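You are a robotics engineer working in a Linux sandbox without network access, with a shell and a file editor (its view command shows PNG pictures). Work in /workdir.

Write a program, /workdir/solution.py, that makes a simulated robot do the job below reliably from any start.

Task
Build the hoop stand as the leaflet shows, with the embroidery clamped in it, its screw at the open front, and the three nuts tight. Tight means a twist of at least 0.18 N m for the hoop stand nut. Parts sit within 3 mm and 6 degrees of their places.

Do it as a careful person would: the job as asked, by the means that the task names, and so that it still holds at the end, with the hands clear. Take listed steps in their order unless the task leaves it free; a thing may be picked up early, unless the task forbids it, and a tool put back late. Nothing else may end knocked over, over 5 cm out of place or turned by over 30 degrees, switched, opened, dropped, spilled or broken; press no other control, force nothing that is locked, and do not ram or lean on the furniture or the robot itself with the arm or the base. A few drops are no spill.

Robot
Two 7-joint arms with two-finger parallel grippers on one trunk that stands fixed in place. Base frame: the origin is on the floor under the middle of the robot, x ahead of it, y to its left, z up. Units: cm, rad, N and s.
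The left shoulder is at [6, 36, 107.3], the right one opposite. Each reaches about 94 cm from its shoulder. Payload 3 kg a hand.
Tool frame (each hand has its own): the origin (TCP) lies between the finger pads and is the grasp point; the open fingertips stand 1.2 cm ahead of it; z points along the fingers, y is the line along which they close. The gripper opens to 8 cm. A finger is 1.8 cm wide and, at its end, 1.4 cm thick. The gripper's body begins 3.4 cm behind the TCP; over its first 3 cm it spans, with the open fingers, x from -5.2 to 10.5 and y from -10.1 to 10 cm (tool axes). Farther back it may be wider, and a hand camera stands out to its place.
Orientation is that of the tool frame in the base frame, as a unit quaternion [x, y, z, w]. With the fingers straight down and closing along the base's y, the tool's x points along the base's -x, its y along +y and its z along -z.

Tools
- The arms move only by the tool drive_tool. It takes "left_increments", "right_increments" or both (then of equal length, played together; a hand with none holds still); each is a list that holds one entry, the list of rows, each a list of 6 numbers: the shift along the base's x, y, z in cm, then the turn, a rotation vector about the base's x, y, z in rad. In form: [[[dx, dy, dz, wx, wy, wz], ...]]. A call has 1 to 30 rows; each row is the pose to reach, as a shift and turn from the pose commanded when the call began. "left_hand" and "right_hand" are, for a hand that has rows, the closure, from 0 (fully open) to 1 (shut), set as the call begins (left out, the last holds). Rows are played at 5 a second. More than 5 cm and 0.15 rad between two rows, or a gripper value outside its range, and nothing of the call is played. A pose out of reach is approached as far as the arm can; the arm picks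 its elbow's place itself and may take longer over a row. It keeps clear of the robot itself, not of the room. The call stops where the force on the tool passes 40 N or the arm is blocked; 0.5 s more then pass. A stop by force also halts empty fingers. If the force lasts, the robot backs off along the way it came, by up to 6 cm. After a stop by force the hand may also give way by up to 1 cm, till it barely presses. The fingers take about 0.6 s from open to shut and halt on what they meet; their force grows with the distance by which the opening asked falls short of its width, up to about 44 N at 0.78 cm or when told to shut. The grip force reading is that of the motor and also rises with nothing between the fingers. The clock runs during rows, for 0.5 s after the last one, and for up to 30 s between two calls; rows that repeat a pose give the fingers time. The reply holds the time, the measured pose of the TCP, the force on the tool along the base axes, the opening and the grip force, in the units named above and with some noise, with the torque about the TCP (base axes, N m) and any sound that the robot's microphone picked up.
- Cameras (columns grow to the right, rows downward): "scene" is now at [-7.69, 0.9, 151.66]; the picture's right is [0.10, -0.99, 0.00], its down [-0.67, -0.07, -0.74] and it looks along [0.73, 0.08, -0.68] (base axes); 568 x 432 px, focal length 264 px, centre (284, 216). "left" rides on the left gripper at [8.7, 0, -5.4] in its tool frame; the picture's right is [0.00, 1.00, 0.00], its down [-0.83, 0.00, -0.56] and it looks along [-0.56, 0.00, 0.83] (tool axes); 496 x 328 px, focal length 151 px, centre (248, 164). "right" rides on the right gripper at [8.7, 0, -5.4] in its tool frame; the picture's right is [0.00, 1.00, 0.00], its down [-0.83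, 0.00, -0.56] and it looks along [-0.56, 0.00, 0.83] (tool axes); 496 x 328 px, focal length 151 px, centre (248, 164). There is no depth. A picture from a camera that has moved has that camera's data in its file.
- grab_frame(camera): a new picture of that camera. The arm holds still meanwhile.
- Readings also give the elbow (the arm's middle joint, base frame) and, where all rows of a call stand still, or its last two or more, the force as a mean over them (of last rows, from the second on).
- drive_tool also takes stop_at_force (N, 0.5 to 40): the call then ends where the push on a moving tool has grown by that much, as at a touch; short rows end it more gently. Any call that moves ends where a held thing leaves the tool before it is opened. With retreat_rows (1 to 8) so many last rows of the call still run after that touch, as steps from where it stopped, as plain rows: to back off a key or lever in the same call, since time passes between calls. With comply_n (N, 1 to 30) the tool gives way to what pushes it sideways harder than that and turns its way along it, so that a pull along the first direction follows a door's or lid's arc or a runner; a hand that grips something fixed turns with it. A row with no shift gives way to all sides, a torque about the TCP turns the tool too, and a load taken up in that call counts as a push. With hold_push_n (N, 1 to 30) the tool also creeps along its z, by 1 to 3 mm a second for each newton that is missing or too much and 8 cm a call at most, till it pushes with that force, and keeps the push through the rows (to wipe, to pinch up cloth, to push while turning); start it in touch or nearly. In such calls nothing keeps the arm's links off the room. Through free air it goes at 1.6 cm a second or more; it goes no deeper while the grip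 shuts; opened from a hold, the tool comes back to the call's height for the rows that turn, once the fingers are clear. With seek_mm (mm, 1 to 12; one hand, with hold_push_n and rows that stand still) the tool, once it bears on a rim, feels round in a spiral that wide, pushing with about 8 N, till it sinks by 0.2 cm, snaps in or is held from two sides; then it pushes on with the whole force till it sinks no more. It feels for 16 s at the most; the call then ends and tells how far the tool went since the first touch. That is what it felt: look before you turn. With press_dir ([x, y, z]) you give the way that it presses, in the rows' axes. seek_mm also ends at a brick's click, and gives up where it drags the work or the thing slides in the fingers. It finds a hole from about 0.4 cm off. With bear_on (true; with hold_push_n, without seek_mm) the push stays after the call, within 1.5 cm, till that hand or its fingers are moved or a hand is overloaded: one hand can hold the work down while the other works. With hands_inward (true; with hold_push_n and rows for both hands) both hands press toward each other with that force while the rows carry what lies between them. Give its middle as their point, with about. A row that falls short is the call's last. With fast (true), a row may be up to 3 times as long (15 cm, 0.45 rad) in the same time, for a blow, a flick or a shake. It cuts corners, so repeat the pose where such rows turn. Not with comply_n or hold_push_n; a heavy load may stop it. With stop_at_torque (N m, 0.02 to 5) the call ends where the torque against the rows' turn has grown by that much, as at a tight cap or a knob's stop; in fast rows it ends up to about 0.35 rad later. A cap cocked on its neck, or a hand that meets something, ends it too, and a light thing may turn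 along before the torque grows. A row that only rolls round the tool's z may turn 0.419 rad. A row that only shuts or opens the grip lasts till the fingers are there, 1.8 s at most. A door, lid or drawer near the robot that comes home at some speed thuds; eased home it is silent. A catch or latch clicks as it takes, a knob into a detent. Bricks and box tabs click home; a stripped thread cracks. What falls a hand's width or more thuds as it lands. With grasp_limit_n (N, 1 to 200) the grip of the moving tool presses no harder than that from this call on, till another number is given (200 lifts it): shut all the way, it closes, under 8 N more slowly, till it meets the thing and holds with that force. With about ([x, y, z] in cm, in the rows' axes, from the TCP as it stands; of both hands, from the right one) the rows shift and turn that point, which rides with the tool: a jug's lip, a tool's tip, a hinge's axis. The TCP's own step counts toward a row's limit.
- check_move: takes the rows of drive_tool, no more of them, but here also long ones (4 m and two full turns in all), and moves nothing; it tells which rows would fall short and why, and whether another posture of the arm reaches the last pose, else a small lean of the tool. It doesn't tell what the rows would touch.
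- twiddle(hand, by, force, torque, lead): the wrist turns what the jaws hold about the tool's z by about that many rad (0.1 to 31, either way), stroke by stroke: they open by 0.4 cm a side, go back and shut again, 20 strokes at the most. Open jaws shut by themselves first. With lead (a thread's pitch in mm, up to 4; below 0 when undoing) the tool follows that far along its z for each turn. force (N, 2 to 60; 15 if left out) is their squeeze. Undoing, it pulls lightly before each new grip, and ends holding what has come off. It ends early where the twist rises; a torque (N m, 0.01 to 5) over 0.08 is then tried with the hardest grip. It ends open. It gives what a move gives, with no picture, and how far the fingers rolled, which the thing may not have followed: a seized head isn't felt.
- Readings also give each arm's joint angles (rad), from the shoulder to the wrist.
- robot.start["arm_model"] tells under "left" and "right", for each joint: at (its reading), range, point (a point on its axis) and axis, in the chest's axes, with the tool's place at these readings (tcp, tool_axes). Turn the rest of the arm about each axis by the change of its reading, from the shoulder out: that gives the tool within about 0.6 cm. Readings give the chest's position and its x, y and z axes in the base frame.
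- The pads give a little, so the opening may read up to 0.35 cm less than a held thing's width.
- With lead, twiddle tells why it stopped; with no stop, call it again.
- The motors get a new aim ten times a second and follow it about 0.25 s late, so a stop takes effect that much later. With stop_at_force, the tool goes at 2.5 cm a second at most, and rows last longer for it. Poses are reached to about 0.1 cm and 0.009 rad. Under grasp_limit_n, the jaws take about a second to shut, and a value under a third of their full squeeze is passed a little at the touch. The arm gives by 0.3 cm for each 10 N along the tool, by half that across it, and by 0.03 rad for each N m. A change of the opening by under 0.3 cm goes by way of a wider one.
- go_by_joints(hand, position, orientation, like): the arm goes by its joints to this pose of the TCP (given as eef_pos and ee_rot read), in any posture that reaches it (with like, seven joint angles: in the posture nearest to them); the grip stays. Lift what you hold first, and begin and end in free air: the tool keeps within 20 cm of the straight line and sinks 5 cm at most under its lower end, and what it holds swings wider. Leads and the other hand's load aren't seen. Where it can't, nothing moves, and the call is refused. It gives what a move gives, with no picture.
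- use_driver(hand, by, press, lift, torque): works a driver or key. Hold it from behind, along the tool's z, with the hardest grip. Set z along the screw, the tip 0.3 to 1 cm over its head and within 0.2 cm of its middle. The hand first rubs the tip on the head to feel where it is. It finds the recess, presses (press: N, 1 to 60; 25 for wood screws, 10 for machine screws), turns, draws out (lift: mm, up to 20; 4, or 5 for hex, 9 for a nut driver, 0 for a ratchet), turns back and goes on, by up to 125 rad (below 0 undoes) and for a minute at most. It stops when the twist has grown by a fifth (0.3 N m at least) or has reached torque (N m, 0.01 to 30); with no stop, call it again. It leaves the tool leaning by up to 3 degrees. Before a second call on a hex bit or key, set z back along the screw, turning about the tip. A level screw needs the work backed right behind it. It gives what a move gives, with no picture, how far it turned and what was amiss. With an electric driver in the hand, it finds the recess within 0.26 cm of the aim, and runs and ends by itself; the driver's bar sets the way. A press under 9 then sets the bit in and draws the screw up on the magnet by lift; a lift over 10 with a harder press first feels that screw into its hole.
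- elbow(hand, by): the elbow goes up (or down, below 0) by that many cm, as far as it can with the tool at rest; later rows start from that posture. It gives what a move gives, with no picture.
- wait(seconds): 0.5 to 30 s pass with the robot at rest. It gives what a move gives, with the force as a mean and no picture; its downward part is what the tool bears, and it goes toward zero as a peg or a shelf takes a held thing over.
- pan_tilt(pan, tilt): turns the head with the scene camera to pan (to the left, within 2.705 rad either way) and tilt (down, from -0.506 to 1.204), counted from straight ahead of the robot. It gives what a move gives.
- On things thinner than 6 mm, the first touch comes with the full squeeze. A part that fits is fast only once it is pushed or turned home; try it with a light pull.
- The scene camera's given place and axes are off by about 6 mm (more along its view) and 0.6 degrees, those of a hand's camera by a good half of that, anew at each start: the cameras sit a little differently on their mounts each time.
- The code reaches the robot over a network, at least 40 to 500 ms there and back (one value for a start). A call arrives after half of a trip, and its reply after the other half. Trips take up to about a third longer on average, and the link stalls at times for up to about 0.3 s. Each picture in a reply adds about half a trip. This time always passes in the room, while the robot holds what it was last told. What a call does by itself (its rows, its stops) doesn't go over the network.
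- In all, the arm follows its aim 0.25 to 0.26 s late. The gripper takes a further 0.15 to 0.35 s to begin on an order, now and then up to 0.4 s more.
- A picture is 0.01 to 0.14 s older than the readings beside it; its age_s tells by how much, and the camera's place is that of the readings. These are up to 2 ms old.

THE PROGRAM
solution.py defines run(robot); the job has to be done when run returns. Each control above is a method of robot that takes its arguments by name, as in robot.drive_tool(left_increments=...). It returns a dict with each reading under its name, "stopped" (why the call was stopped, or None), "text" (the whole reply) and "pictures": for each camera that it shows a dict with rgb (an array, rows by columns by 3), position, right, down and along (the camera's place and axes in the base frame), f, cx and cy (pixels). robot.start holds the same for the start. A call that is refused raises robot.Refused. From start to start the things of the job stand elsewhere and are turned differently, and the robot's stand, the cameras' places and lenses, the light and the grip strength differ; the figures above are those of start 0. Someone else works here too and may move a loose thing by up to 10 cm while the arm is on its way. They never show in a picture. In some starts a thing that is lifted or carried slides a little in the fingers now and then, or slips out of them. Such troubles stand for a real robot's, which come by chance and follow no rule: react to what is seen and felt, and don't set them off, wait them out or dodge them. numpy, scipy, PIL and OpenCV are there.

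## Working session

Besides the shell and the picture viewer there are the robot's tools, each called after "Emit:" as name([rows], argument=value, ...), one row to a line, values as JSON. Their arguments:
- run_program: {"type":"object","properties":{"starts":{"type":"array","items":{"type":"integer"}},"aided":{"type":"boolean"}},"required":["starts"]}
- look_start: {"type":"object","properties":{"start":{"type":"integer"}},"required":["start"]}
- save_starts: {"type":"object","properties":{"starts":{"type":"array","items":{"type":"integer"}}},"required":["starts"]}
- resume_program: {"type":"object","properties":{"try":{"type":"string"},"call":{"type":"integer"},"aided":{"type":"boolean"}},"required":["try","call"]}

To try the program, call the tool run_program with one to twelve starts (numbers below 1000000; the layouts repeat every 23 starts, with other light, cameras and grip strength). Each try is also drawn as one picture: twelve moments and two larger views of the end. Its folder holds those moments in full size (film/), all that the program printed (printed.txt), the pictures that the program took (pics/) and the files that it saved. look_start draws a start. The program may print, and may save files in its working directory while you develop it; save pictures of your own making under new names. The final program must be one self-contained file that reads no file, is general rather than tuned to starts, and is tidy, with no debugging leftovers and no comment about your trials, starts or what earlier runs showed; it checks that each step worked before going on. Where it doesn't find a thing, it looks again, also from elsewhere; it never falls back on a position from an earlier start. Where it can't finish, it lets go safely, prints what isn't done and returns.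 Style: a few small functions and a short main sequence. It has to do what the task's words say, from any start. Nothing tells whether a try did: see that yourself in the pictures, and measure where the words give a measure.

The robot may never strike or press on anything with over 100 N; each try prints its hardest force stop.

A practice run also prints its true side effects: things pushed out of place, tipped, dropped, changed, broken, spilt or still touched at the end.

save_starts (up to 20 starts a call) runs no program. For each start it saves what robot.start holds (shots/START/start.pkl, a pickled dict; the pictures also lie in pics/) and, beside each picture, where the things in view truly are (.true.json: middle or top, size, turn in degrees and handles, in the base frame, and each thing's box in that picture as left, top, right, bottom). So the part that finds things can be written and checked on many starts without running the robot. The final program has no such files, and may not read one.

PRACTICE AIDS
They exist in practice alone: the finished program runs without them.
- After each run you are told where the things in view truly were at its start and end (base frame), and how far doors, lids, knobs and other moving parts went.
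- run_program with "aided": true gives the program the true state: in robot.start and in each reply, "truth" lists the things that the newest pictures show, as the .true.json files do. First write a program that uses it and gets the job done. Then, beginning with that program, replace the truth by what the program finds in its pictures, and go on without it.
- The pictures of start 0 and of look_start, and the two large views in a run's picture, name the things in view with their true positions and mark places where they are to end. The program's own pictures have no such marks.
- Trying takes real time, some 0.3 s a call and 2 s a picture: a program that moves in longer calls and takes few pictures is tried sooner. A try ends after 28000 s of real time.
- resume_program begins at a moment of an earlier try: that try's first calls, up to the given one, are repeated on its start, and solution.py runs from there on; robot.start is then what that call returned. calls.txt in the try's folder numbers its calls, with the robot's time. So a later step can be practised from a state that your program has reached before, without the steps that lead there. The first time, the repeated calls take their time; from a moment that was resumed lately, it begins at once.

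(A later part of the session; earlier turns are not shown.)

View /workdir/pics/mos0.png

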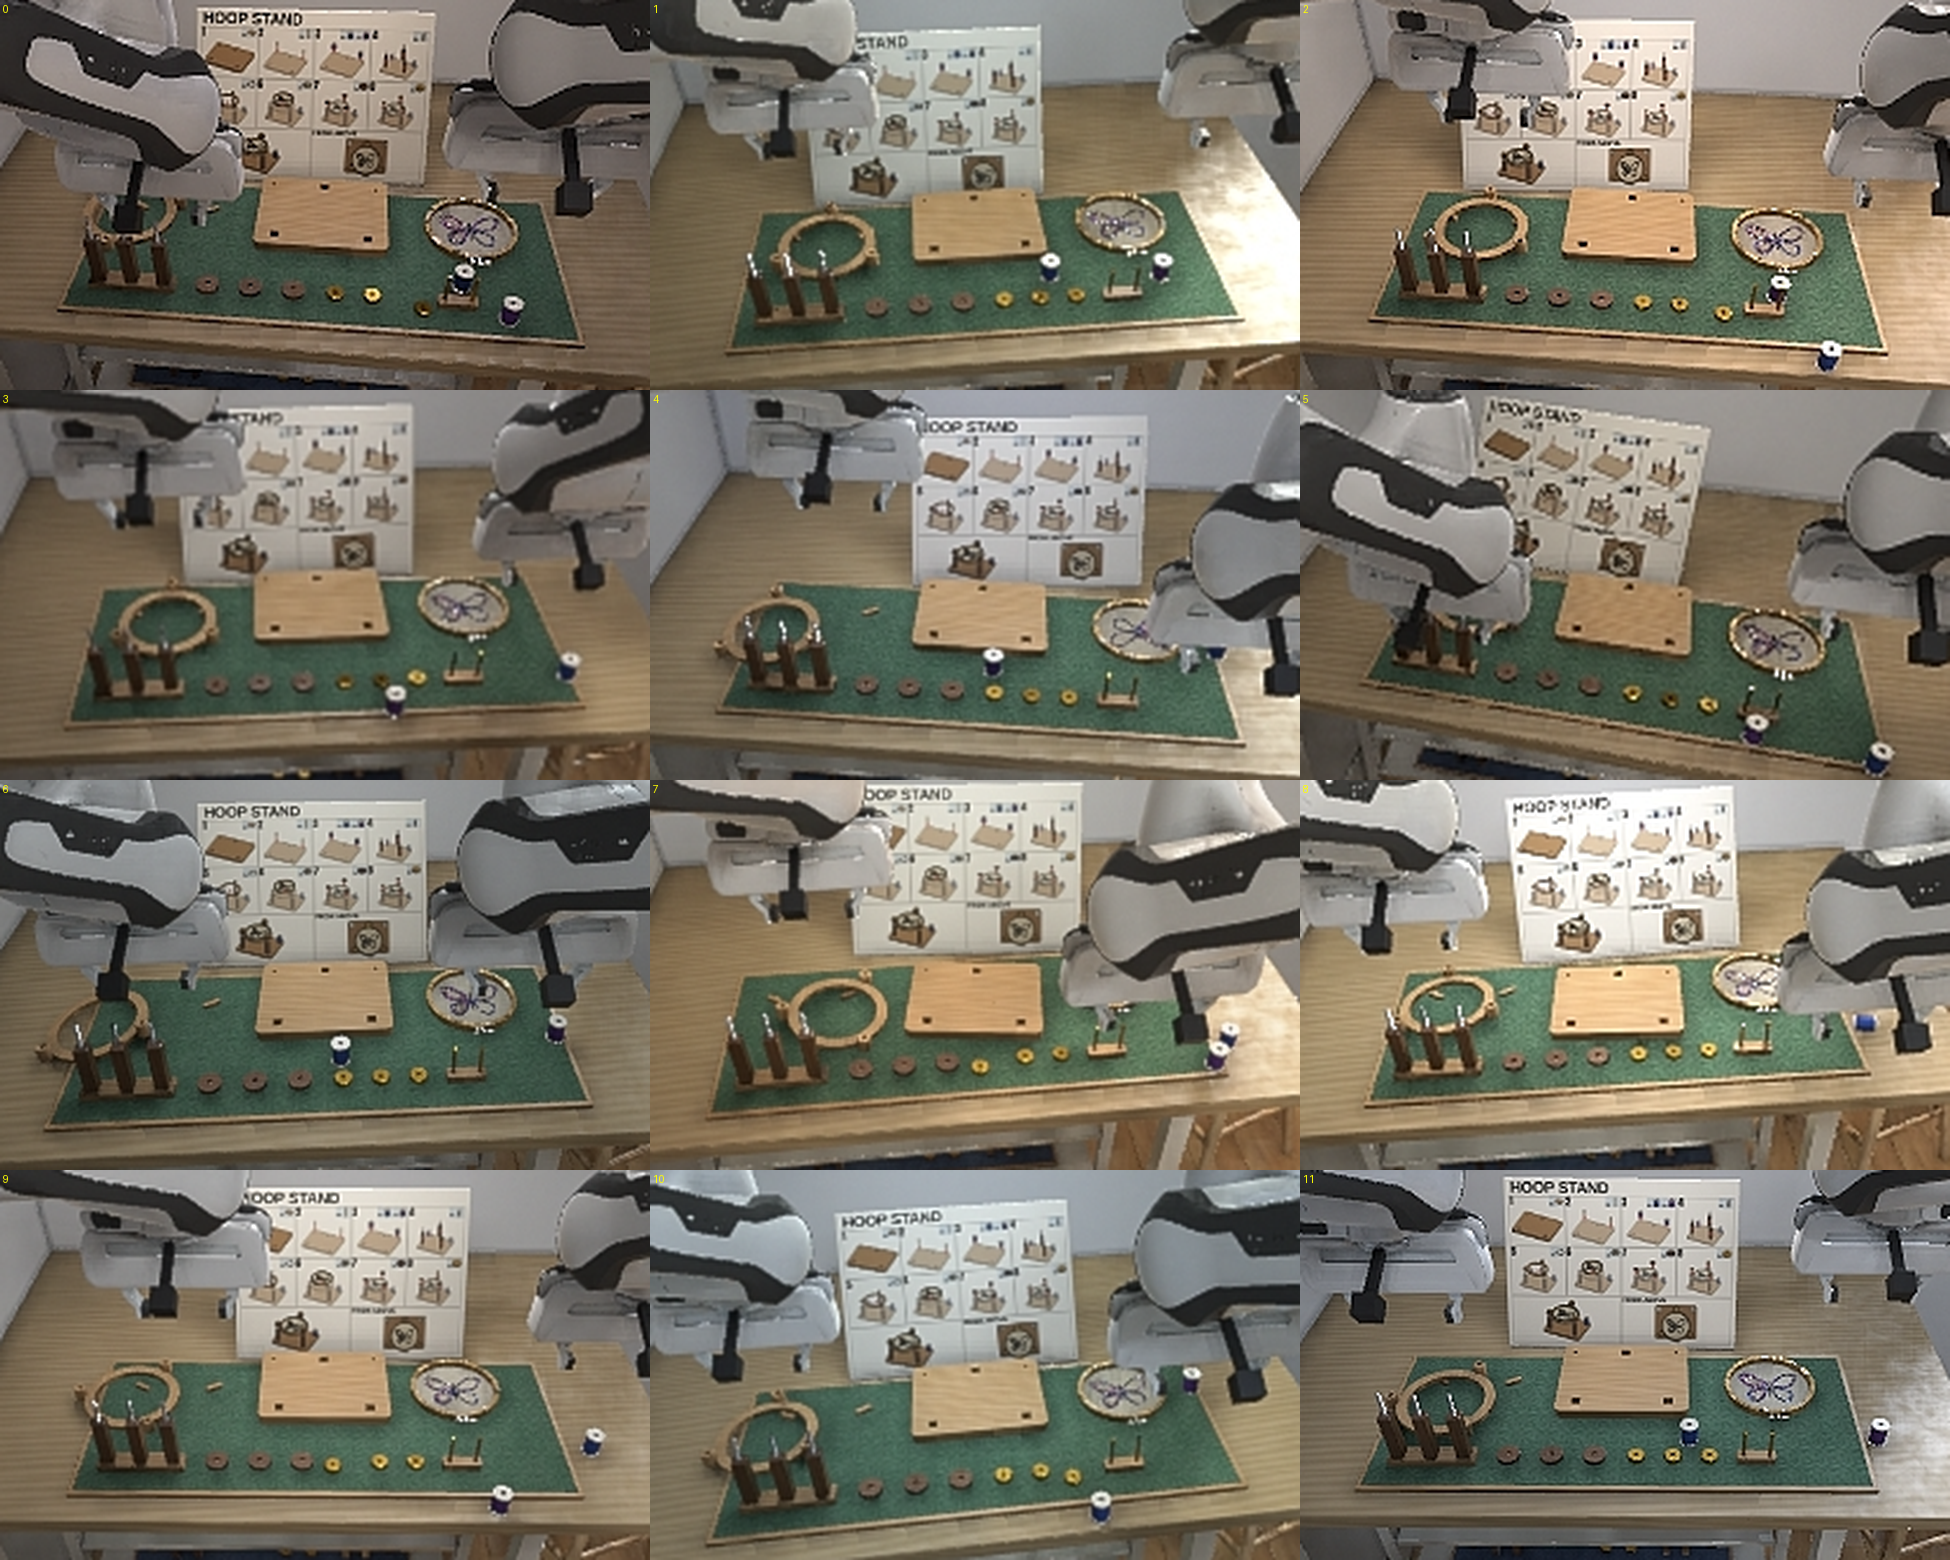

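View /workdir/pics/mos1.png

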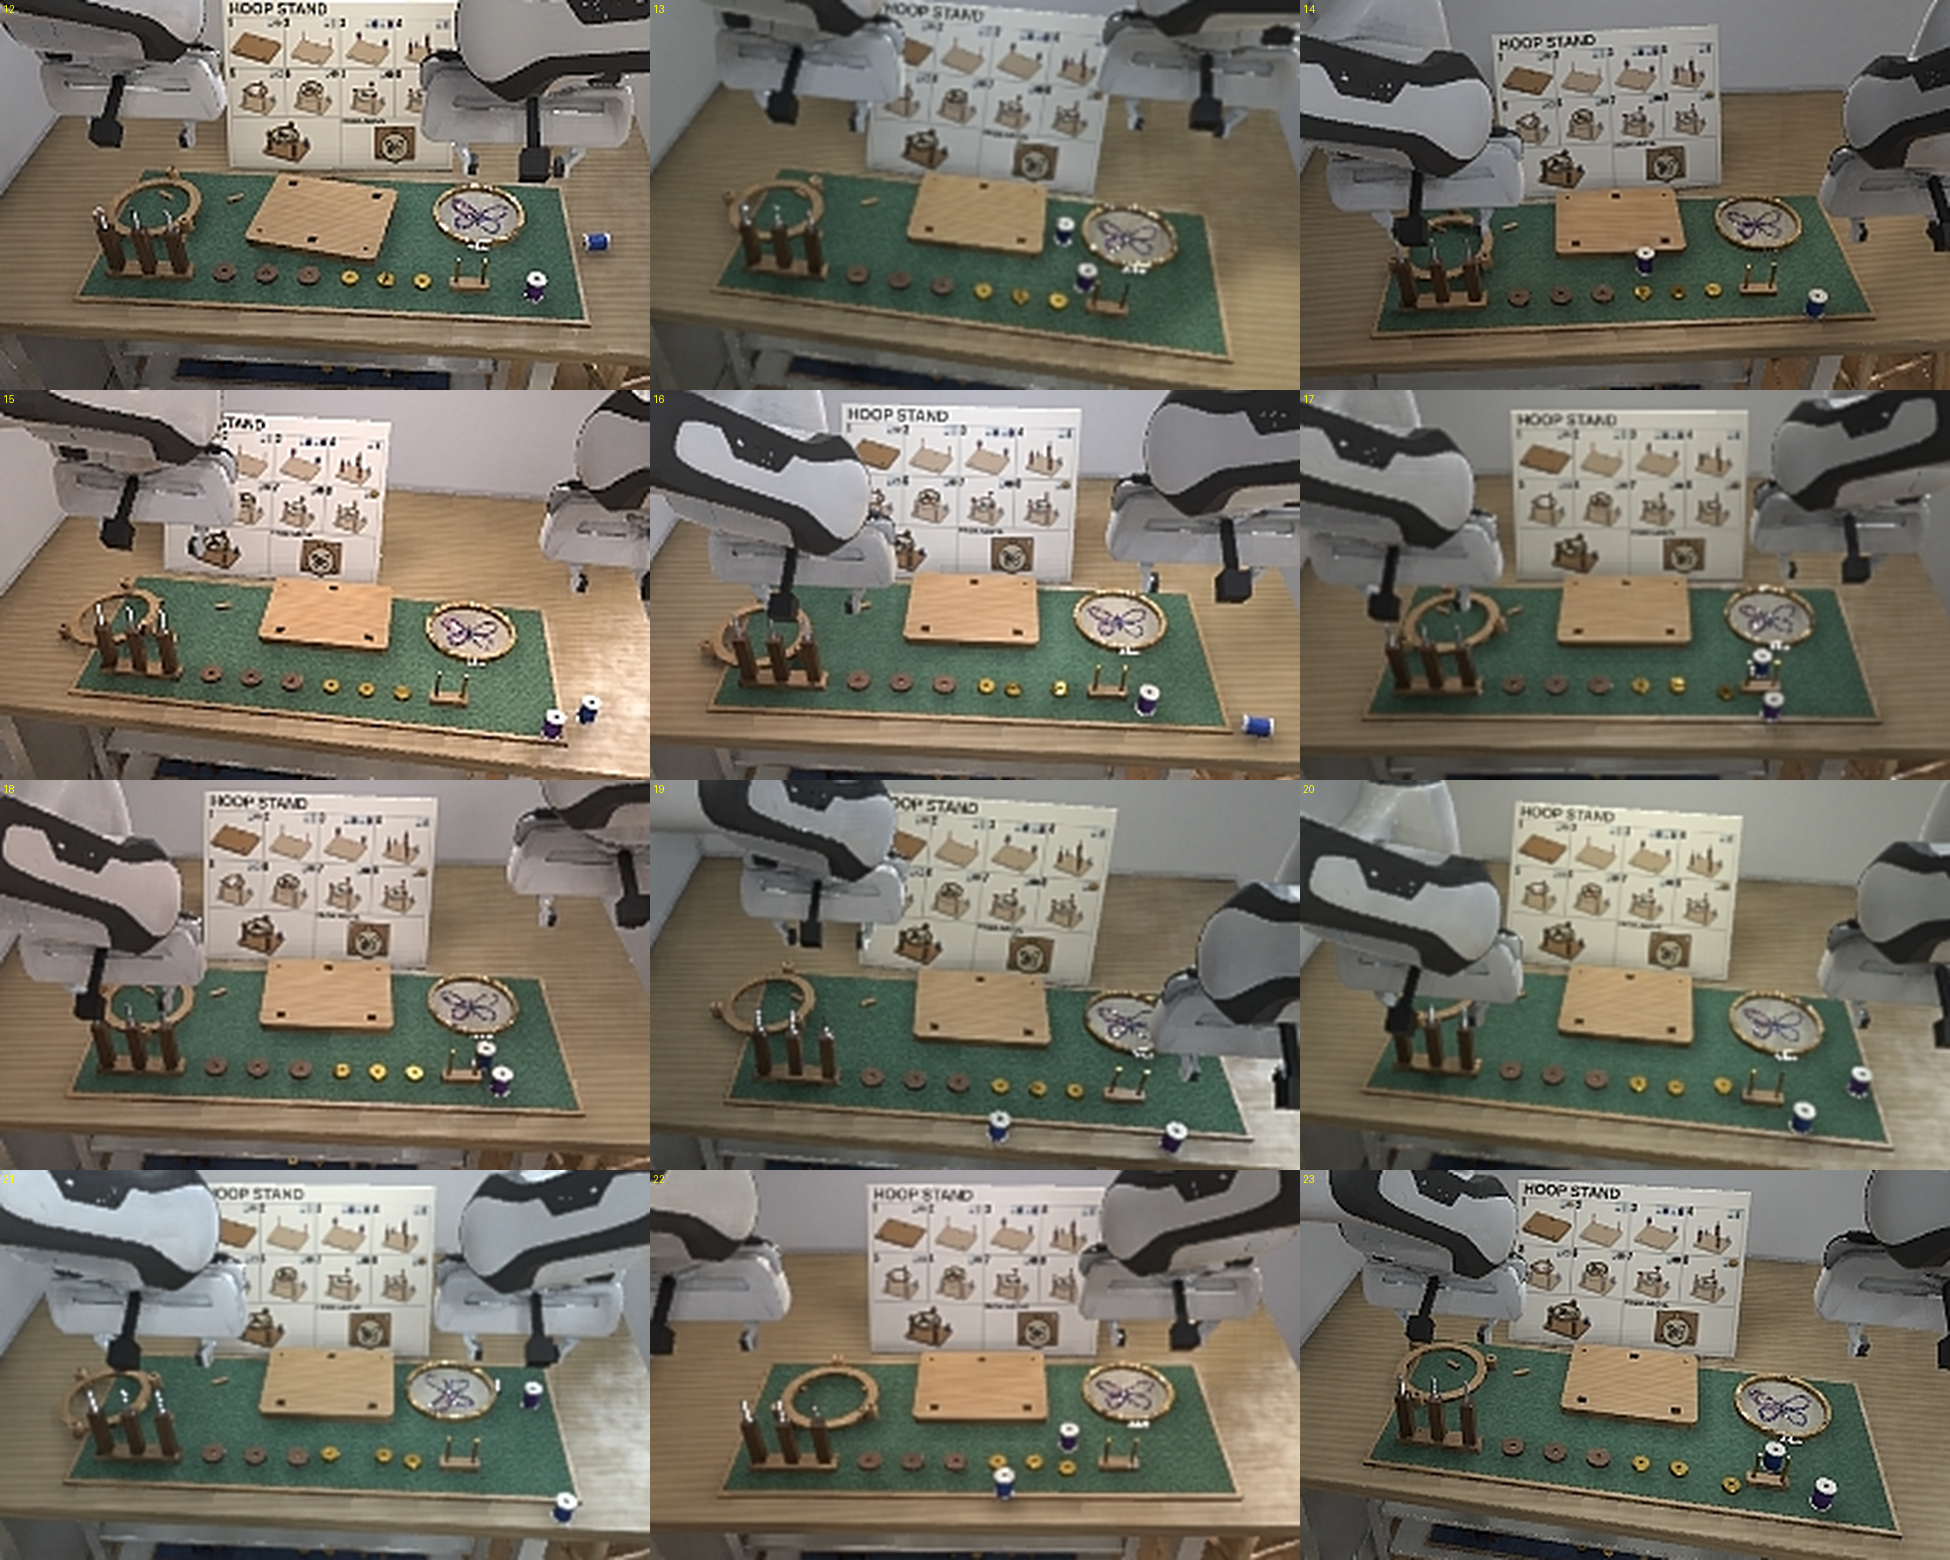

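```bash
cd /workdir; cat > lib0.py <<'E'
import numpy as np, pickle, time
from scipy.spatial.transform import Rotation as Rot
DOWN = Rot.from_quat([0,1,0,0])
def Rz(a): return Rot.from_rotvec([0,0,a])
def Ry(a): return Rot.from_rotvec([0,a,0])
def Rx(a): return Rot.from_rotvec([a,0,0])
class Arm:
    def __init__(s, robot, name):
        s.robot, s.name = robot, name
        s.take(robot.start)
    def take(s, r):
        s.r = r; n = s.name
        s.p = np.array(r[n+'_eef_pos'], float); s.R = Rot.from_quat(r[n+'_ee_rot'])
        s.f = np.array(r[n+'_ft_force']); s.w = r[n+'_width']; s.q=np.array(r[n+'_joint angles'])
        return r
    def go(s, p=None, R=None, grip=None, step=4.0, turn=0.14, hold=0, **kw):
        p = s.p if p is None else np.array(p, float); R = s.R if R is None else R
        while True:
            d = p - s.p; w = (R*s.R.inv()).as_rotvec()
            n = max(1, int(np.ceil(max(np.linalg.norm(d)/step, np.linalg.norm(w)/turn))))
            rows = [list(map(float, np.r_[d, w]*k/n)) for k in range(1, n+1)]
            rows += [rows[-1]]*hold
            a = {s.name+'_increments': [rows[:30]]}
            if grip is not None: a[s.name+'_hand'] = float(grip)
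            r = s.take(s.robot.drive_tool(**a, **kw))
            if len(rows) <= 30 or r['stopped']: 
                if r['stopped']: print('stopped', r['stopped'])
                return r
SHOTS=[]
def shot(robot, cam, tag):
    r = robot.grab_frame(camera=cam)
    SHOTS.append((tag, cam, r))
    pickle.dump(SHOTS, open('shots.pkl','wb'))
    return r
E
cat > ex1.py <<'E'
def run(robot):
    import os, sys
    print(os.getcwd(), sys.version, os.cpu_count(), [m for m in dir(robot) if not m.startswith('_')])
    print(robot.start.get('truth'))
    L, R = Arm(robot,'left'), Arm(robot,'right')
    r = L.go([60,30,105]); print(r['text']); print(r.keys())
    r = shot(robot,'scene','scene'); print(r['text']); print(r.keys())
    T = Ry(-0.55)*DOWN
    for y,z,x in [(0,103,90),(9,106,94),(-10,106,94),(9,97,92),(-10,97,92),(9,88,89),(-10,88,89)]:
        r = L.go([x,y,z], T); print(L.p, L.R.as_quat(), L.q)
        r = shot(robot,'left','leaf')
    print(r['text'])
E
cat lib0.py ex1.py > solution.py
```

```text
(no output)
```

Emit:
run_program(starts=[1], aided=true)

```text
start 1: the program ran to its end; ended at 19 s after 16 calls; force stops 0; side effects: none; picture: runs/004_start1/film.png
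truly, at the start (base frame, cm): hoop stand base middle [83.7, -7.5, 76.0], turned -90.0 degrees; walnut leg middle [65.5, 26.0, 81.6], turned -90.0 degrees; walnut leg middle [65.5, 21.0, 81.6], turned -90.0 degrees; walnut leg middle [65.5, 16.0, 81.6], turned -90.0 degrees; hoop seat ring middle [81.5, 18.0, 77.0], turned -90.0 degrees; beaded embroidery hoop middle [82.2, -32.5, 75.7], turned -90.0 degrees; walnut clamp disc middle [65.5, 9.3, 76.0], turned -90.0 degrees; walnut clamp disc middle [65.5, 2.7, 76.0], turned -90.0 degrees; walnut clamp disc middle [65.5, -3.9, 76.0], turned -90.0 degrees; brass spool pin middle [65.5, -26.7, 78.1], turned -90.0 degrees; purple nylon reel middle [69.5, -35.9, 76.9], turned -114.0 degrees; brass spool pin middle [65.5, -30.7, 78.1], turned -90.0 degrees; blue nylon reel middle [70.9, -18.2, 76.9], turned 29.0 degrees; hoop stand nut middle [65.5, -10.3, 75.7], turned -90.0 degrees; hoop stand nut middle [65.5, -15.9, 75.7], turned -90.0 degrees; hoop stand nut middle [65.5, -21.5, 75.7], turned -90.0 degrees
truly, at the end (base frame, cm): hoop stand base middle [83.7, -7.5, 76.0], turned -90.0 degrees; walnut leg middle [65.5, 26.0, 81.6], turned -90.0 degrees; walnut leg middle [65.5, 21.0, 81.6], turned -90.0 degrees; walnut leg middle [65.5, 16.0, 81.6], turned -90.0 degrees; hoop seat ring middle [81.5, 18.0, 77.0], turned -90.0 degrees; beaded embroidery hoop middle [82.2, -32.5, 75.7], turned -90.0 degrees; walnut clamp disc middle [65.5, 9.3, 76.0], turned -90.0 degrees; walnut clamp disc middle [65.5, 2.7, 76.0], turned -90.0 degrees; walnut clamp disc middle [65.5, -3.9, 76.0], turned -90.0 degrees; purple nylon reel middle [69.5, -35.9, 76.9], turned -114.0 degrees; blue nylon reel middle [70.9, -18.2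, 76.9], turned 29.0 degrees; hoop stand nut middle [65.5, -10.3, 75.7], turned -90.0 degrees; hoop stand nut middle [65.5, -15.9, 75.7], turned -90.0 degrees; hoop stand nut middle [65.5, -21.5, 75.7], turned -90.0 degrees; hoop stand leaflet middle [102.8, 0.4, 87.3], turned -90.0 degrees; green bead board middle [76.0, -7.5, 75.2], turned -90.0 degrees
 1.4], 'yaw': -90.0, 'tilt': 0, 'foot_top_z': [75.0, 76.4]}, {'name': 'hoop stand nut', 'centre': [65.5, -15.9, 75.7], 'size': [2.6, 2.6, 1.4], 'yaw': -90.0, 'tilt': 0, 'foot_top_z': [75.0, 76.4]}, {'name': 'hoop stand nut', 'centre': [65.5, -21.5, 75.7], 'size': [2.6, 2.6, 1.4], 'yaw': -90.0, 'tilt': 0, 'foot_top_z': [75.0, 76.4]}]
t: 1.8
left_eef_pos: [60.08, 30.29, 104.89]
left_ee_rot: [0.0, 1.0, -0.001, 0.001]
left_ft_force: [-0.7, -0.1, -0.7]
left_wrist_torque: [0.04, -0.02, 0.01]
left_width: 8.03
left_grip_force: 0.0
left_joint angles: [0.106, 0.01, -0.002, 2.117, 0.002, 1.012, 0.103]
left_elbow: [14.65, 35.11, 138.92]
right_eef_pos: [57.11, -35.75, 109.67]
right_ee_rot: [0.0, 1.0, 0.0, 0.0]
right_ft_force: [-0.4, -0.4, -1.1]
right_wrist_torque: [0.01, -0.01, 0.0]
right_width: 7.99
right_grip_force: 0.0
right_joint angles: [-0.01, -0.127, 0.016, 2.15, 0.002, 1.121, 0.003]
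right_elbow: [10.18, -35.89, 139.65]
left joints allow a turn about the tool's z of: [3.665, -1.92]
chest position: [0.01, 0.0, 107.29]
chest axes: [[1.0, 0.0001, -0.0001], [-0.0001, 1.0, 0.0001], [0.0001, -0.0001, 1.0]]
head pan, tilt: [-0.072, 0.747]
dict_keys(['stopped', 'text', 't', 'left_eef_pos', 'left_ee_rot', 'left_ft_force', 'left_wrist_torque', 'left_width', 'left_grip_force', 'left_joint angles', 'left_elbow', 'right_eef_pos', 'right_ee_rot', 'right_ft_force', 'right_wrist_torque', 'right_width', 'right_grip_force', 'right_joint angles', 'right_elbow', "left joints allow a turn about the tool's z of", 'chest position', 'chest axes', 'head pan, tilt', 'truth', 'pictures'])
taken
dict_keys(['stopped', 'text', 'taken', 'truth', 'pictures'])
[ 87.44   2.03 103.06] [0.         0.96822998 0.00100024 0.2500594 ] [ 0.442  1.182 -0.035  0.452 -0.201  1.056  0.496]
[ 87.59   2.35 103.14] [0.         0.96822998 0.00100024 0.2500594 ] [ 0.438  1.176 -0.037  0.461 -0.197  1.051  0.49 ]
[ 87.57   2.2  103.17] [0.         0.9679879  0.         0.25099686] [ 0.44   1.199 -0.042  0.419 -0.192  1.065  0.489]
[91.37  8.5  97.7 ] [-0.00099959  0.96260926 -0.00099959  0.27089004] [ 0.367  1.255 -0.098  0.482 -0.117  0.894  0.41 ]
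[91.29  8.3  97.74] [-0.00099959  0.96260974  0.          0.27089018] [ 0.37   1.239 -0.099  0.51  -0.119  0.881  0.415]
[88.95  8.87 87.85] [-0.00100029  0.96227477  0.          0.27207769] [ 0.452  1.134 -0.213  0.972 -0.033  0.531  0.436]
[88.93  2.81 87.95] [-0.00099986  0.96286954  0.00099986  0.26996342] [ 0.473  1.396 -0.225  0.476 -0.037  0.785  0.51 ]
taken
```

```bash
cd /workdir; ls runs/004_start1 runs/004_start1/pics; head -c 600 runs/004_start1/printed.txt; echo; cat runs/004_start1/calls.txt | cut -c1-200 | head -8
python3 -c "
import pickle
from PIL import Image
S=pickle.load(open('runs/004_start1/shots.pkl','rb'))
M=Image.new('RGB',(992*2,656*2))
for i,k in enumerate([2,4,6,7]):
    p=S[k][2]['pictures']['left']; print({a:b for a,b in p.items() if a!='rgb'})
    M.paste(Image.fromarray(p['rgb']).rotate(180).resize((992,656),Image.LANCZOS),(992*(i%2),656*(i//2)))
M.save('pics/a.png')
print([t for t in S[7][2]['truth'] if 'leaf' in t['name'] or 'board' in t['name']])
"
```

```text
runs/004_start1:
calls.txt
film
film.png
pics
printed.txt
shots.pkl
solution.py

runs/004_start1/pics:
000_left.json
000_left.png
000_right.json
000_right.png
000_scene.json
000_scene.png
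002_scene.json
002_scene.png
004_left.json
004_left.png
007_left.json
007_left.png
009_left.json
009_left.png
011_left.json
011_left.png
014_left.json
014_left.png
016_left.json
016_left.png
018_left.json
018_left.png
/workdir/runs/004_start1 3.13.15 (main, Aug  5 2026, 12:25:43) [GCC 15.3.0] 2 ['Refused', 'start']
[{'name': 'hoop stand base', 'centre': [83.7, -7.5, 76.0], 'size': [22.0, 17.8, 2.0], 'yaw': -90.0, 'tilt': 0, 'foot_top_z': [75.0, 77.0]}, {'name': 'walnut leg', 'centre': [65.5, 26.0, 81.6], 'size': [2.0, 2.0, 13.3], 'yaw': -90.0, 'tilt': 0, 'foot_top_z': [75.0, 88.3]}, {'name': 'walnut leg', 'centre': [65.5, 21.0, 81.6], 'size': [2.0, 2.0, 13.3], 'yaw': -90.0, 'tilt': 0, 'foot_top_z': [75.0, 88.3]}, {'name': 'walnut leg', 'centre': [65.5, 16.0, 81.6], 'size': [2.0, 2.0, 13.3], 'yaw': -90.0, 't
1 1.8 s drive_tool
2 2.2 s grab_frame
3 6.0 s drive_tool
4 6.4 s grab_frame
5 7.8 s drive_tool
6 8.2 s grab_frame
7 9.6 s drive_tool
8 10.1 s grab_frame
{'position': array([ 77.45,   2.36, 103.64]), 'right': array([-1.3e-03,  1.0e+00,  9.0e-04]), 'down': array([ 4.517e-01, -2.000e-04,  8.921e-01]), 'along': array([ 0.8921,  0.0015, -0.4517]), 'f': 151.2, 'cx': 248.0, 'cy': 164.0, 'age_s': 0.031}
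{'position': array([81.2 ,  8.49, 97.7 ]), 'right': array([-8.0e-04,  1.0e+00, -1.6e-03]), 'down': array([0.4136, 0.0018, 0.9104]), 'along': array([ 9.104e-01,  1.000e-04, -4.136e-01]), 'f': 151.2, 'cx': 248.0, 'cy': 164.0, 'age_s': 0.017}
{'position': array([78.8 ,  8.92, 87.83]), 'right': array([-6.0e-04,  1.0e+00, -1.4e-03]), 'down': array([0.4133, 0.0014, 0.9106]), 'along': array([ 9.106e-01, -1.000e-04, -4.133e-01]), 'f': 151.2, 'cx': 248.0, 'cy': 164.0, 'age_s': 0.04}
{'position': array([78.77,  2.84, 87.87]), 'right': array([-7.0e-04,  1.0e+00, -1.1e-03]), 'down': array([0.414 , 0.0013, 0.9102]), 'along': array([ 9.102e-01,  2.000e-04, -4.140e-01]), 'f': 151.2, 'cx': 248.0, 'cy': 164.0, 'age_s': 0.027}
[{'name': 'hoop stand leaflet', 'centre': [102.8, 0.4, 87.3], 'size': [42.0, 19.3, 26.5], 'yaw': -90.0, 'tilt': 0, 'foot_top_z': [74.0, 100.5]}, {'name': 'green bead board', 'centre': [76.0, -7.5, 75.2], 'size': [78.0, 33.0, 2.4], 'yaw': -90.0, 'tilt': 0, 'foot_top_z': [74.0, 76.4]}]
```

View /workdir/pics/a.png

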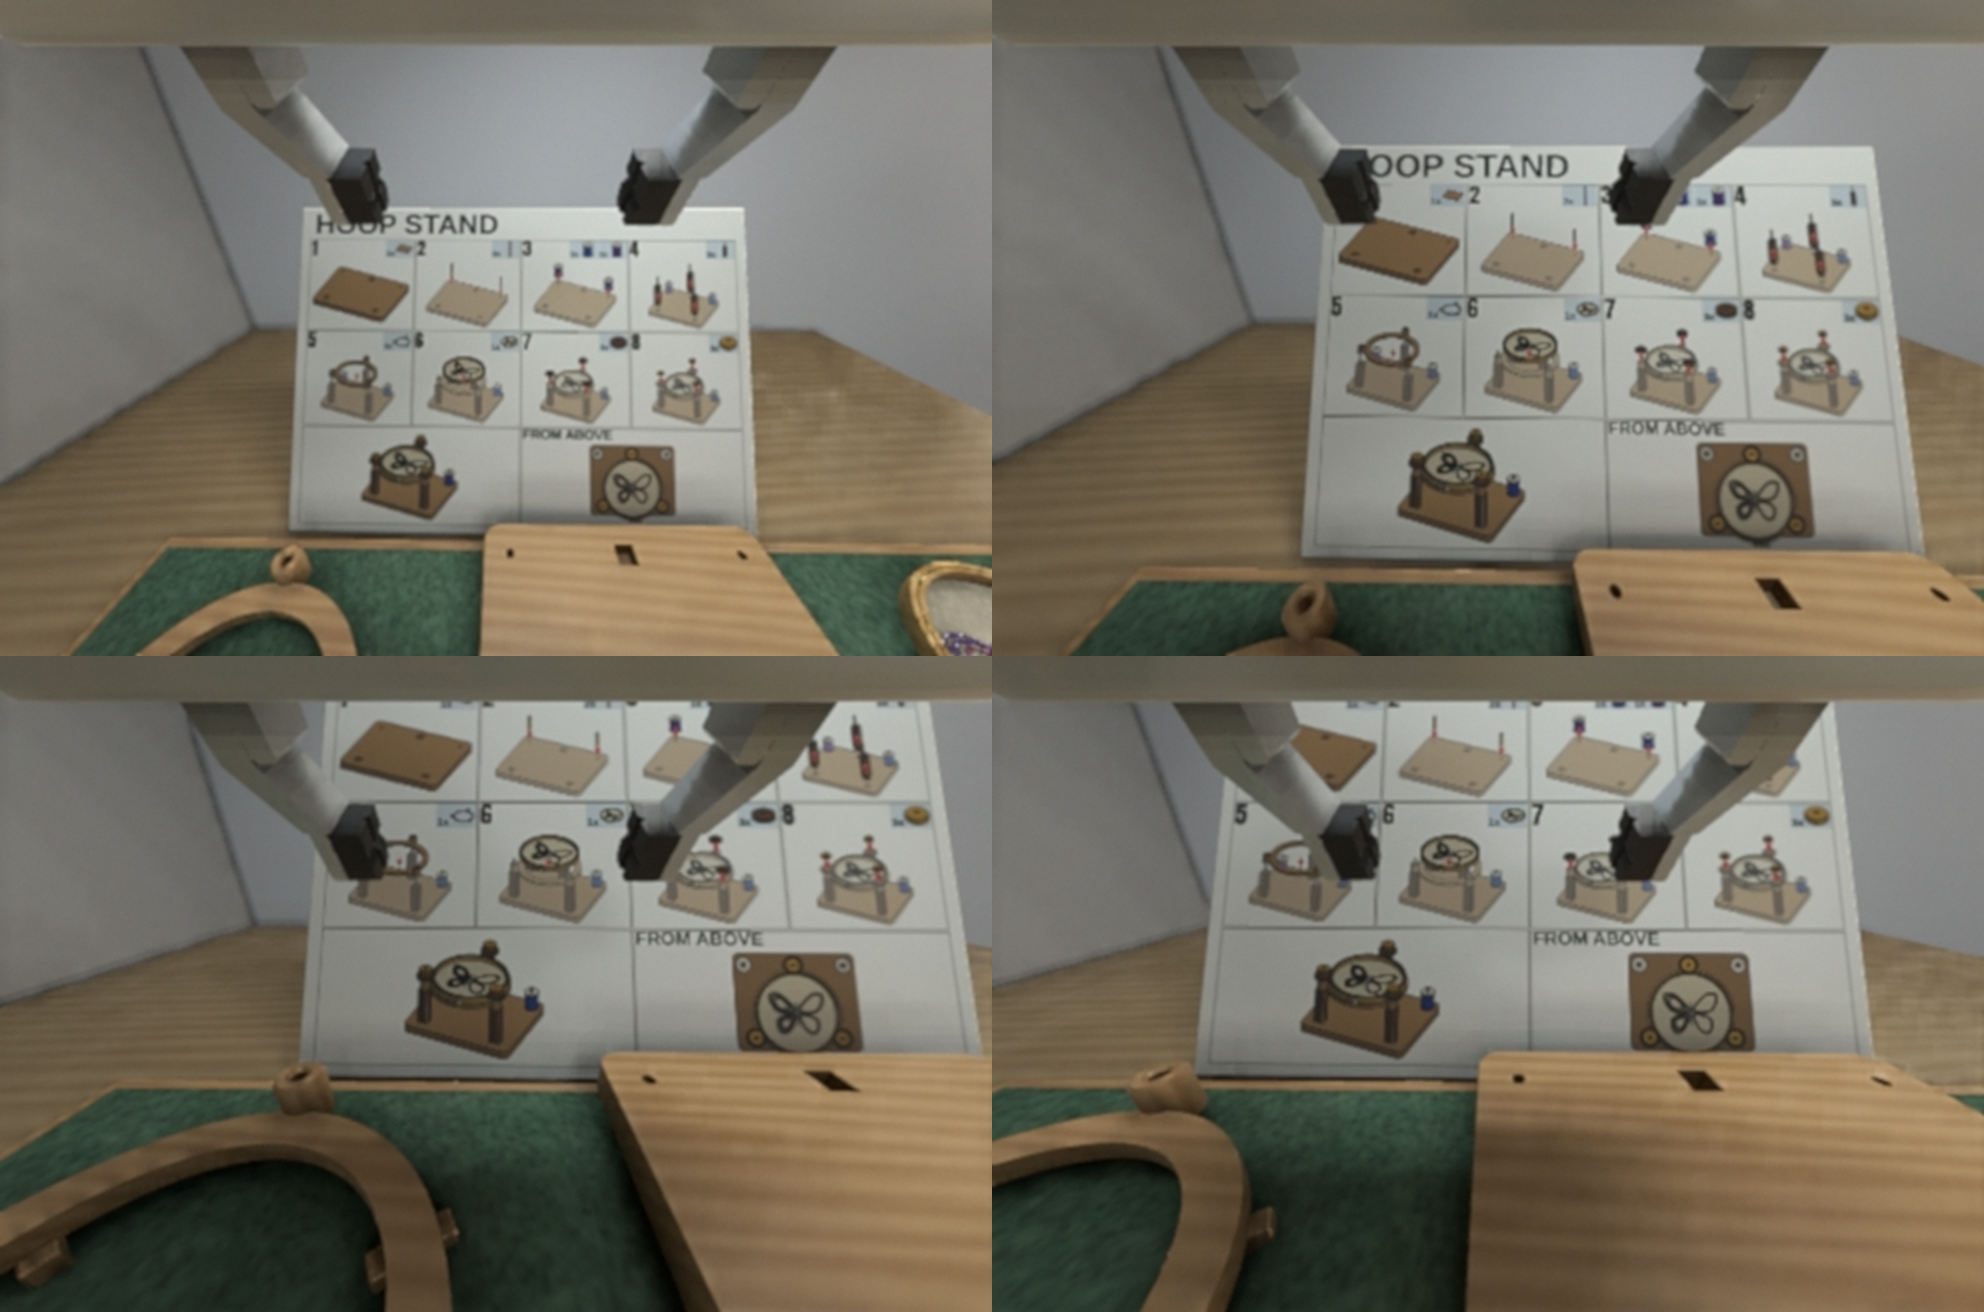

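```bash
cd /workdir; cat > ex2.py <<'E'
def run(robot):
    L, R = Arm(robot,'left'), Arm(robot,'right')
    def v(A,p,Rr,tag):
        A.go(p,Rr,hold=2); A.go(p,Rr,hold=2); print(tag,A.p,A.q)
        r=shot(robot,A.name,tag); r['pose']=(A.p,A.R.as_quat())
    v(L,[62,31,104],DOWN,'legs_top')
    v(L,[58,31,92],Ry(-0.4)*DOWN,'legs_side')
    v(L,[58,31,86],Ry(-0.4)*DOWN,'legs_side2')
    v(L,[62,31,104],DOWN,'legs_top')
    v(L,[80,28,100],Ry(0.25)*DOWN,'ring_top')
    v(L,[84,28,92],DOWN,'ring_top2')
    v(L,[78,24,95],Rz(1.2)*DOWN,'ring_3')
    v(L,[80,19,83],Rz(1.2)*DOWN,'ring_4')
    v(L,[76,19,97],Rz(1.2)*DOWN,'ring_5')
    v(L,[64,8,97],DOWN,'discs')
    v(L,[62,3,82],DOWN,'discs2')
    v(L,[60,3,86],Ry(-0.5)*DOWN,'discs3')
    v(L,[76,3,97],DOWN,'base')
    v(L,[55,30,104],DOWN,'park')
    v(R,[62,-18,95],DOWN,'pins')
    v(R,[63,-17,84],DOWN,'pins2')
    v(R,[80,-22,95],Ry(0.2)*DOWN,'hoop')
    v(R,[80,-22,85],DOWN,'hoop2')
    v(R,[78,-28,84],Rz(1.3)*DOWN,'hoop3')
    v(R,[60,-28,95],DOWN,'reel')
    v(R,[54,-27,82],DOWN,'reel2')
E
cat lib0.py ex2.py > solution.py
cat > show.py <<'E'
import pickle,sys
from PIL import Image, ImageDraw
S=pickle.load(open(sys.argv[1]+'/shots.pkl','rb'))
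ks=[int(k) for k in sys.argv[2].split(',')]; z=float(sys.argv[3]) if len(sys.argv)>3 else 2; nc=int(sys.argv[4]) if len(sys.argv)>4 else 2
W,H=int(496*z),int(328*z)
M=Image.new('RGB',(W*nc,H*((len(ks)+nc-1)//nc)))
for i,k in enumerate(ks):
    p=S[k][2]['pictures'][S[k][1]]
    im=Image.fromarray(p['rgb'])
    if S[k][1]!='scene': im=im.rotate(180)
    im=im.resize((W,H),Image.LANCZOS); ImageDraw.Draw(im).text((3,3),f'{k} {S[k][0]}',fill='yellow')
    M.paste(im,(W*(i%nc),H*(i//nc)))
M.save('pics/a.png')
E
```

```text
(no output)
```

Emit:
run_program(starts=[2], aided=true)

```text
start 2: the program ran to its end; ended at 74 s after 63 calls; force stops 0; side effects: none; picture: runs/005_start2/film.png
truly, at the start (base frame, cm): hoop stand base middle [83.7, 2.5, 76.0], turned -90.0 degrees; walnut leg middle [65.5, 36.0, 81.6], turned -90.0 degrees; walnut leg middle [65.5, 31.0, 81.6], turned -90.0 degrees; walnut leg middle [65.5, 26.0, 81.6], turned -90.0 degrees; hoop seat ring middle [81.5, 28.0, 77.0], turned -90.0 degrees; beaded embroidery hoop middle [82.2, -22.5, 75.7], turned -90.0 degrees; walnut clamp disc middle [65.5, 19.3, 76.0], turned -90.0 degrees; walnut clamp disc middle [65.5, 12.7, 76.0], turned -90.0 degrees; walnut clamp disc middle [65.5, 6.1, 76.0], turned -90.0 degrees; brass spool pin middle [65.5, -16.7, 78.1], turned -90.0 degrees; purple nylon reel middle [68.9, -21.1, 76.9], turned -13.0 degrees; brass spool pin middle [65.5, -20.7, 78.1], turned -90.0 degrees; blue nylon reel middle [57.1, -27.1, 75.9], turned -25.0 degrees; hoop stand nut middle [65.5, -0.3, 75.7], turned -90.0 degrees; hoop stand nut middle [65.5, -5.9, 75.7], turned -90.0 degrees; hoop stand nut middle [64.2, -12.5, 75.7], turned 14.0 degrees
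truly, at the end (base frame, cm): hoop stand base middle [83.7, 2.5, 76.0], turned -90.0 degrees; walnut leg middle [65.5, 36.0, 81.6], turned -90.0 degrees; walnut leg middle [65.5, 31.0, 81.6], turned -90.0 degrees; walnut leg middle [65.5, 26.0, 81.6], turned -90.0 degrees; hoop seat ring middle [81.5, 28.0, 77.0], turned -90.0 degrees; beaded embroidery hoop middle [80.1, -29.0, 75.7], turned -89.0 degrees; walnut clamp disc middle [65.5, 19.3, 76.0], turned -90.0 degrees; walnut clamp disc middle [65.5, 12.7, 76.0], turned -90.0 degrees; walnut clamp disc middle [65.5, 6.1, 76.0], turned -90.0 degrees; brass spool pin middle [65.5, -16.7, 78.1], turned -90.0 degrees; purple nylon reel middle [68.9, -21.1, 76.9], turned -13.0 degrees; brass spool pin middle [65.5, -20.7, 78.1], turned -90.0 degrees; blue nylon reel middle [57.1, -27.1, 75.9], turned -25.0 degrees; hoop stand nut middle [65.5, -0.3, 75.7], turned -90.0 degrees; hoop stand nut middle [65.5, -5.9, 75.7], turned -90.0 degrees; hoop stand nut middle [64.2, -12.5, 75.7], turned 14.0 degrees
legs_top [ 62.1   31.02 103.95] [ 9.900e-02  7.700e-02 -1.000e-02  2.058e+00  2.000e-03  1.007e+00
  8.700e-02]
legs_side [57.94 30.95 92.03] [ 0.134  0.093 -0.072  2.569 -0.264  0.079  0.328]
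legs_side2 [57.94 31.09 86.03] [ 0.202  0.269 -0.162  2.546 -0.344 -0.073  0.4  ]
legs_top [ 62.04  30.91 103.9 ] [-0.044  0.079  0.136  2.058 -0.01   1.011  0.098]
ring_top [ 79.5   28.04 100.03] [ 0.065  1.068  0.113  0.541 -0.07   1.775  0.124]
ring_top2 [84.03 27.98 91.98] [ 0.044  0.976  0.106  0.951 -0.087  1.218  0.134]
ring_3 [78.05 24.08 94.97] [ 0.225  0.695 -0.086  1.363  0.066  1.093  1.33 ]
ring_4 [80.04 19.   83.  ] [ 0.276  0.97  -0.075  1.197  0.068  0.976  1.398]
ring_5 [76.08 19.02 96.97] [ 0.302  0.635 -0.086  1.412  0.065  1.096  1.403]
discs [63.96  8.02 97.03] [ 0.318  0.389  0.147  1.81  -0.068  0.946  0.497]
discs2 [62.04  2.98 82.  ] [ 0.41   0.658  0.131  1.808 -0.126  0.686  0.607]
discs3 [60.02  2.93 85.96] [ 0.915  0.511 -0.403  2.138 -0.637  0.138  1.216]
base [75.96  2.93 96.92] [ 0.391  0.873  0.087  1.007 -0.07   1.265  0.468]
park [ 55.09  30.06 103.96] [ 0.127 -0.124 -0.009  2.299  0.     0.963  0.119]
pins [ 61.98 -17.95  95.05] [ 0.195  0.265  0.12   2.051 -0.042  0.827  0.34 ]
pins2 [ 63.04 -17.02  84.03] [ 0.22   0.497  0.101  2.026 -0.084  0.621  0.377]
hoop [ 80.03 -22.04  94.99] [ 0.141  1.051  0.084  0.705 -0.035  1.585  0.199]
hoop2 [ 80.01 -21.95  84.96] [ 0.143  0.913  0.065  1.248 -0.068  0.984  0.22 ]
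hoop3 [ 78.06 -28.02  83.98] [-0.112  0.85   0.288  1.429 -0.272  0.902 -1.045]
reel [ 59.99 -27.97  94.98] [-0.005  0.154  0.155  2.215 -0.042  0.771  0.175]
reel2 [ 53.98 -27.05  82.04] [ 0.033  0.311  0.136  2.435 -0.101  0.398  0.26 ]
```

```bash
cd /workdir; python3 show.py runs/005_start2 0,1,2,4,5,7 2 2
```

```text
(no output)
```

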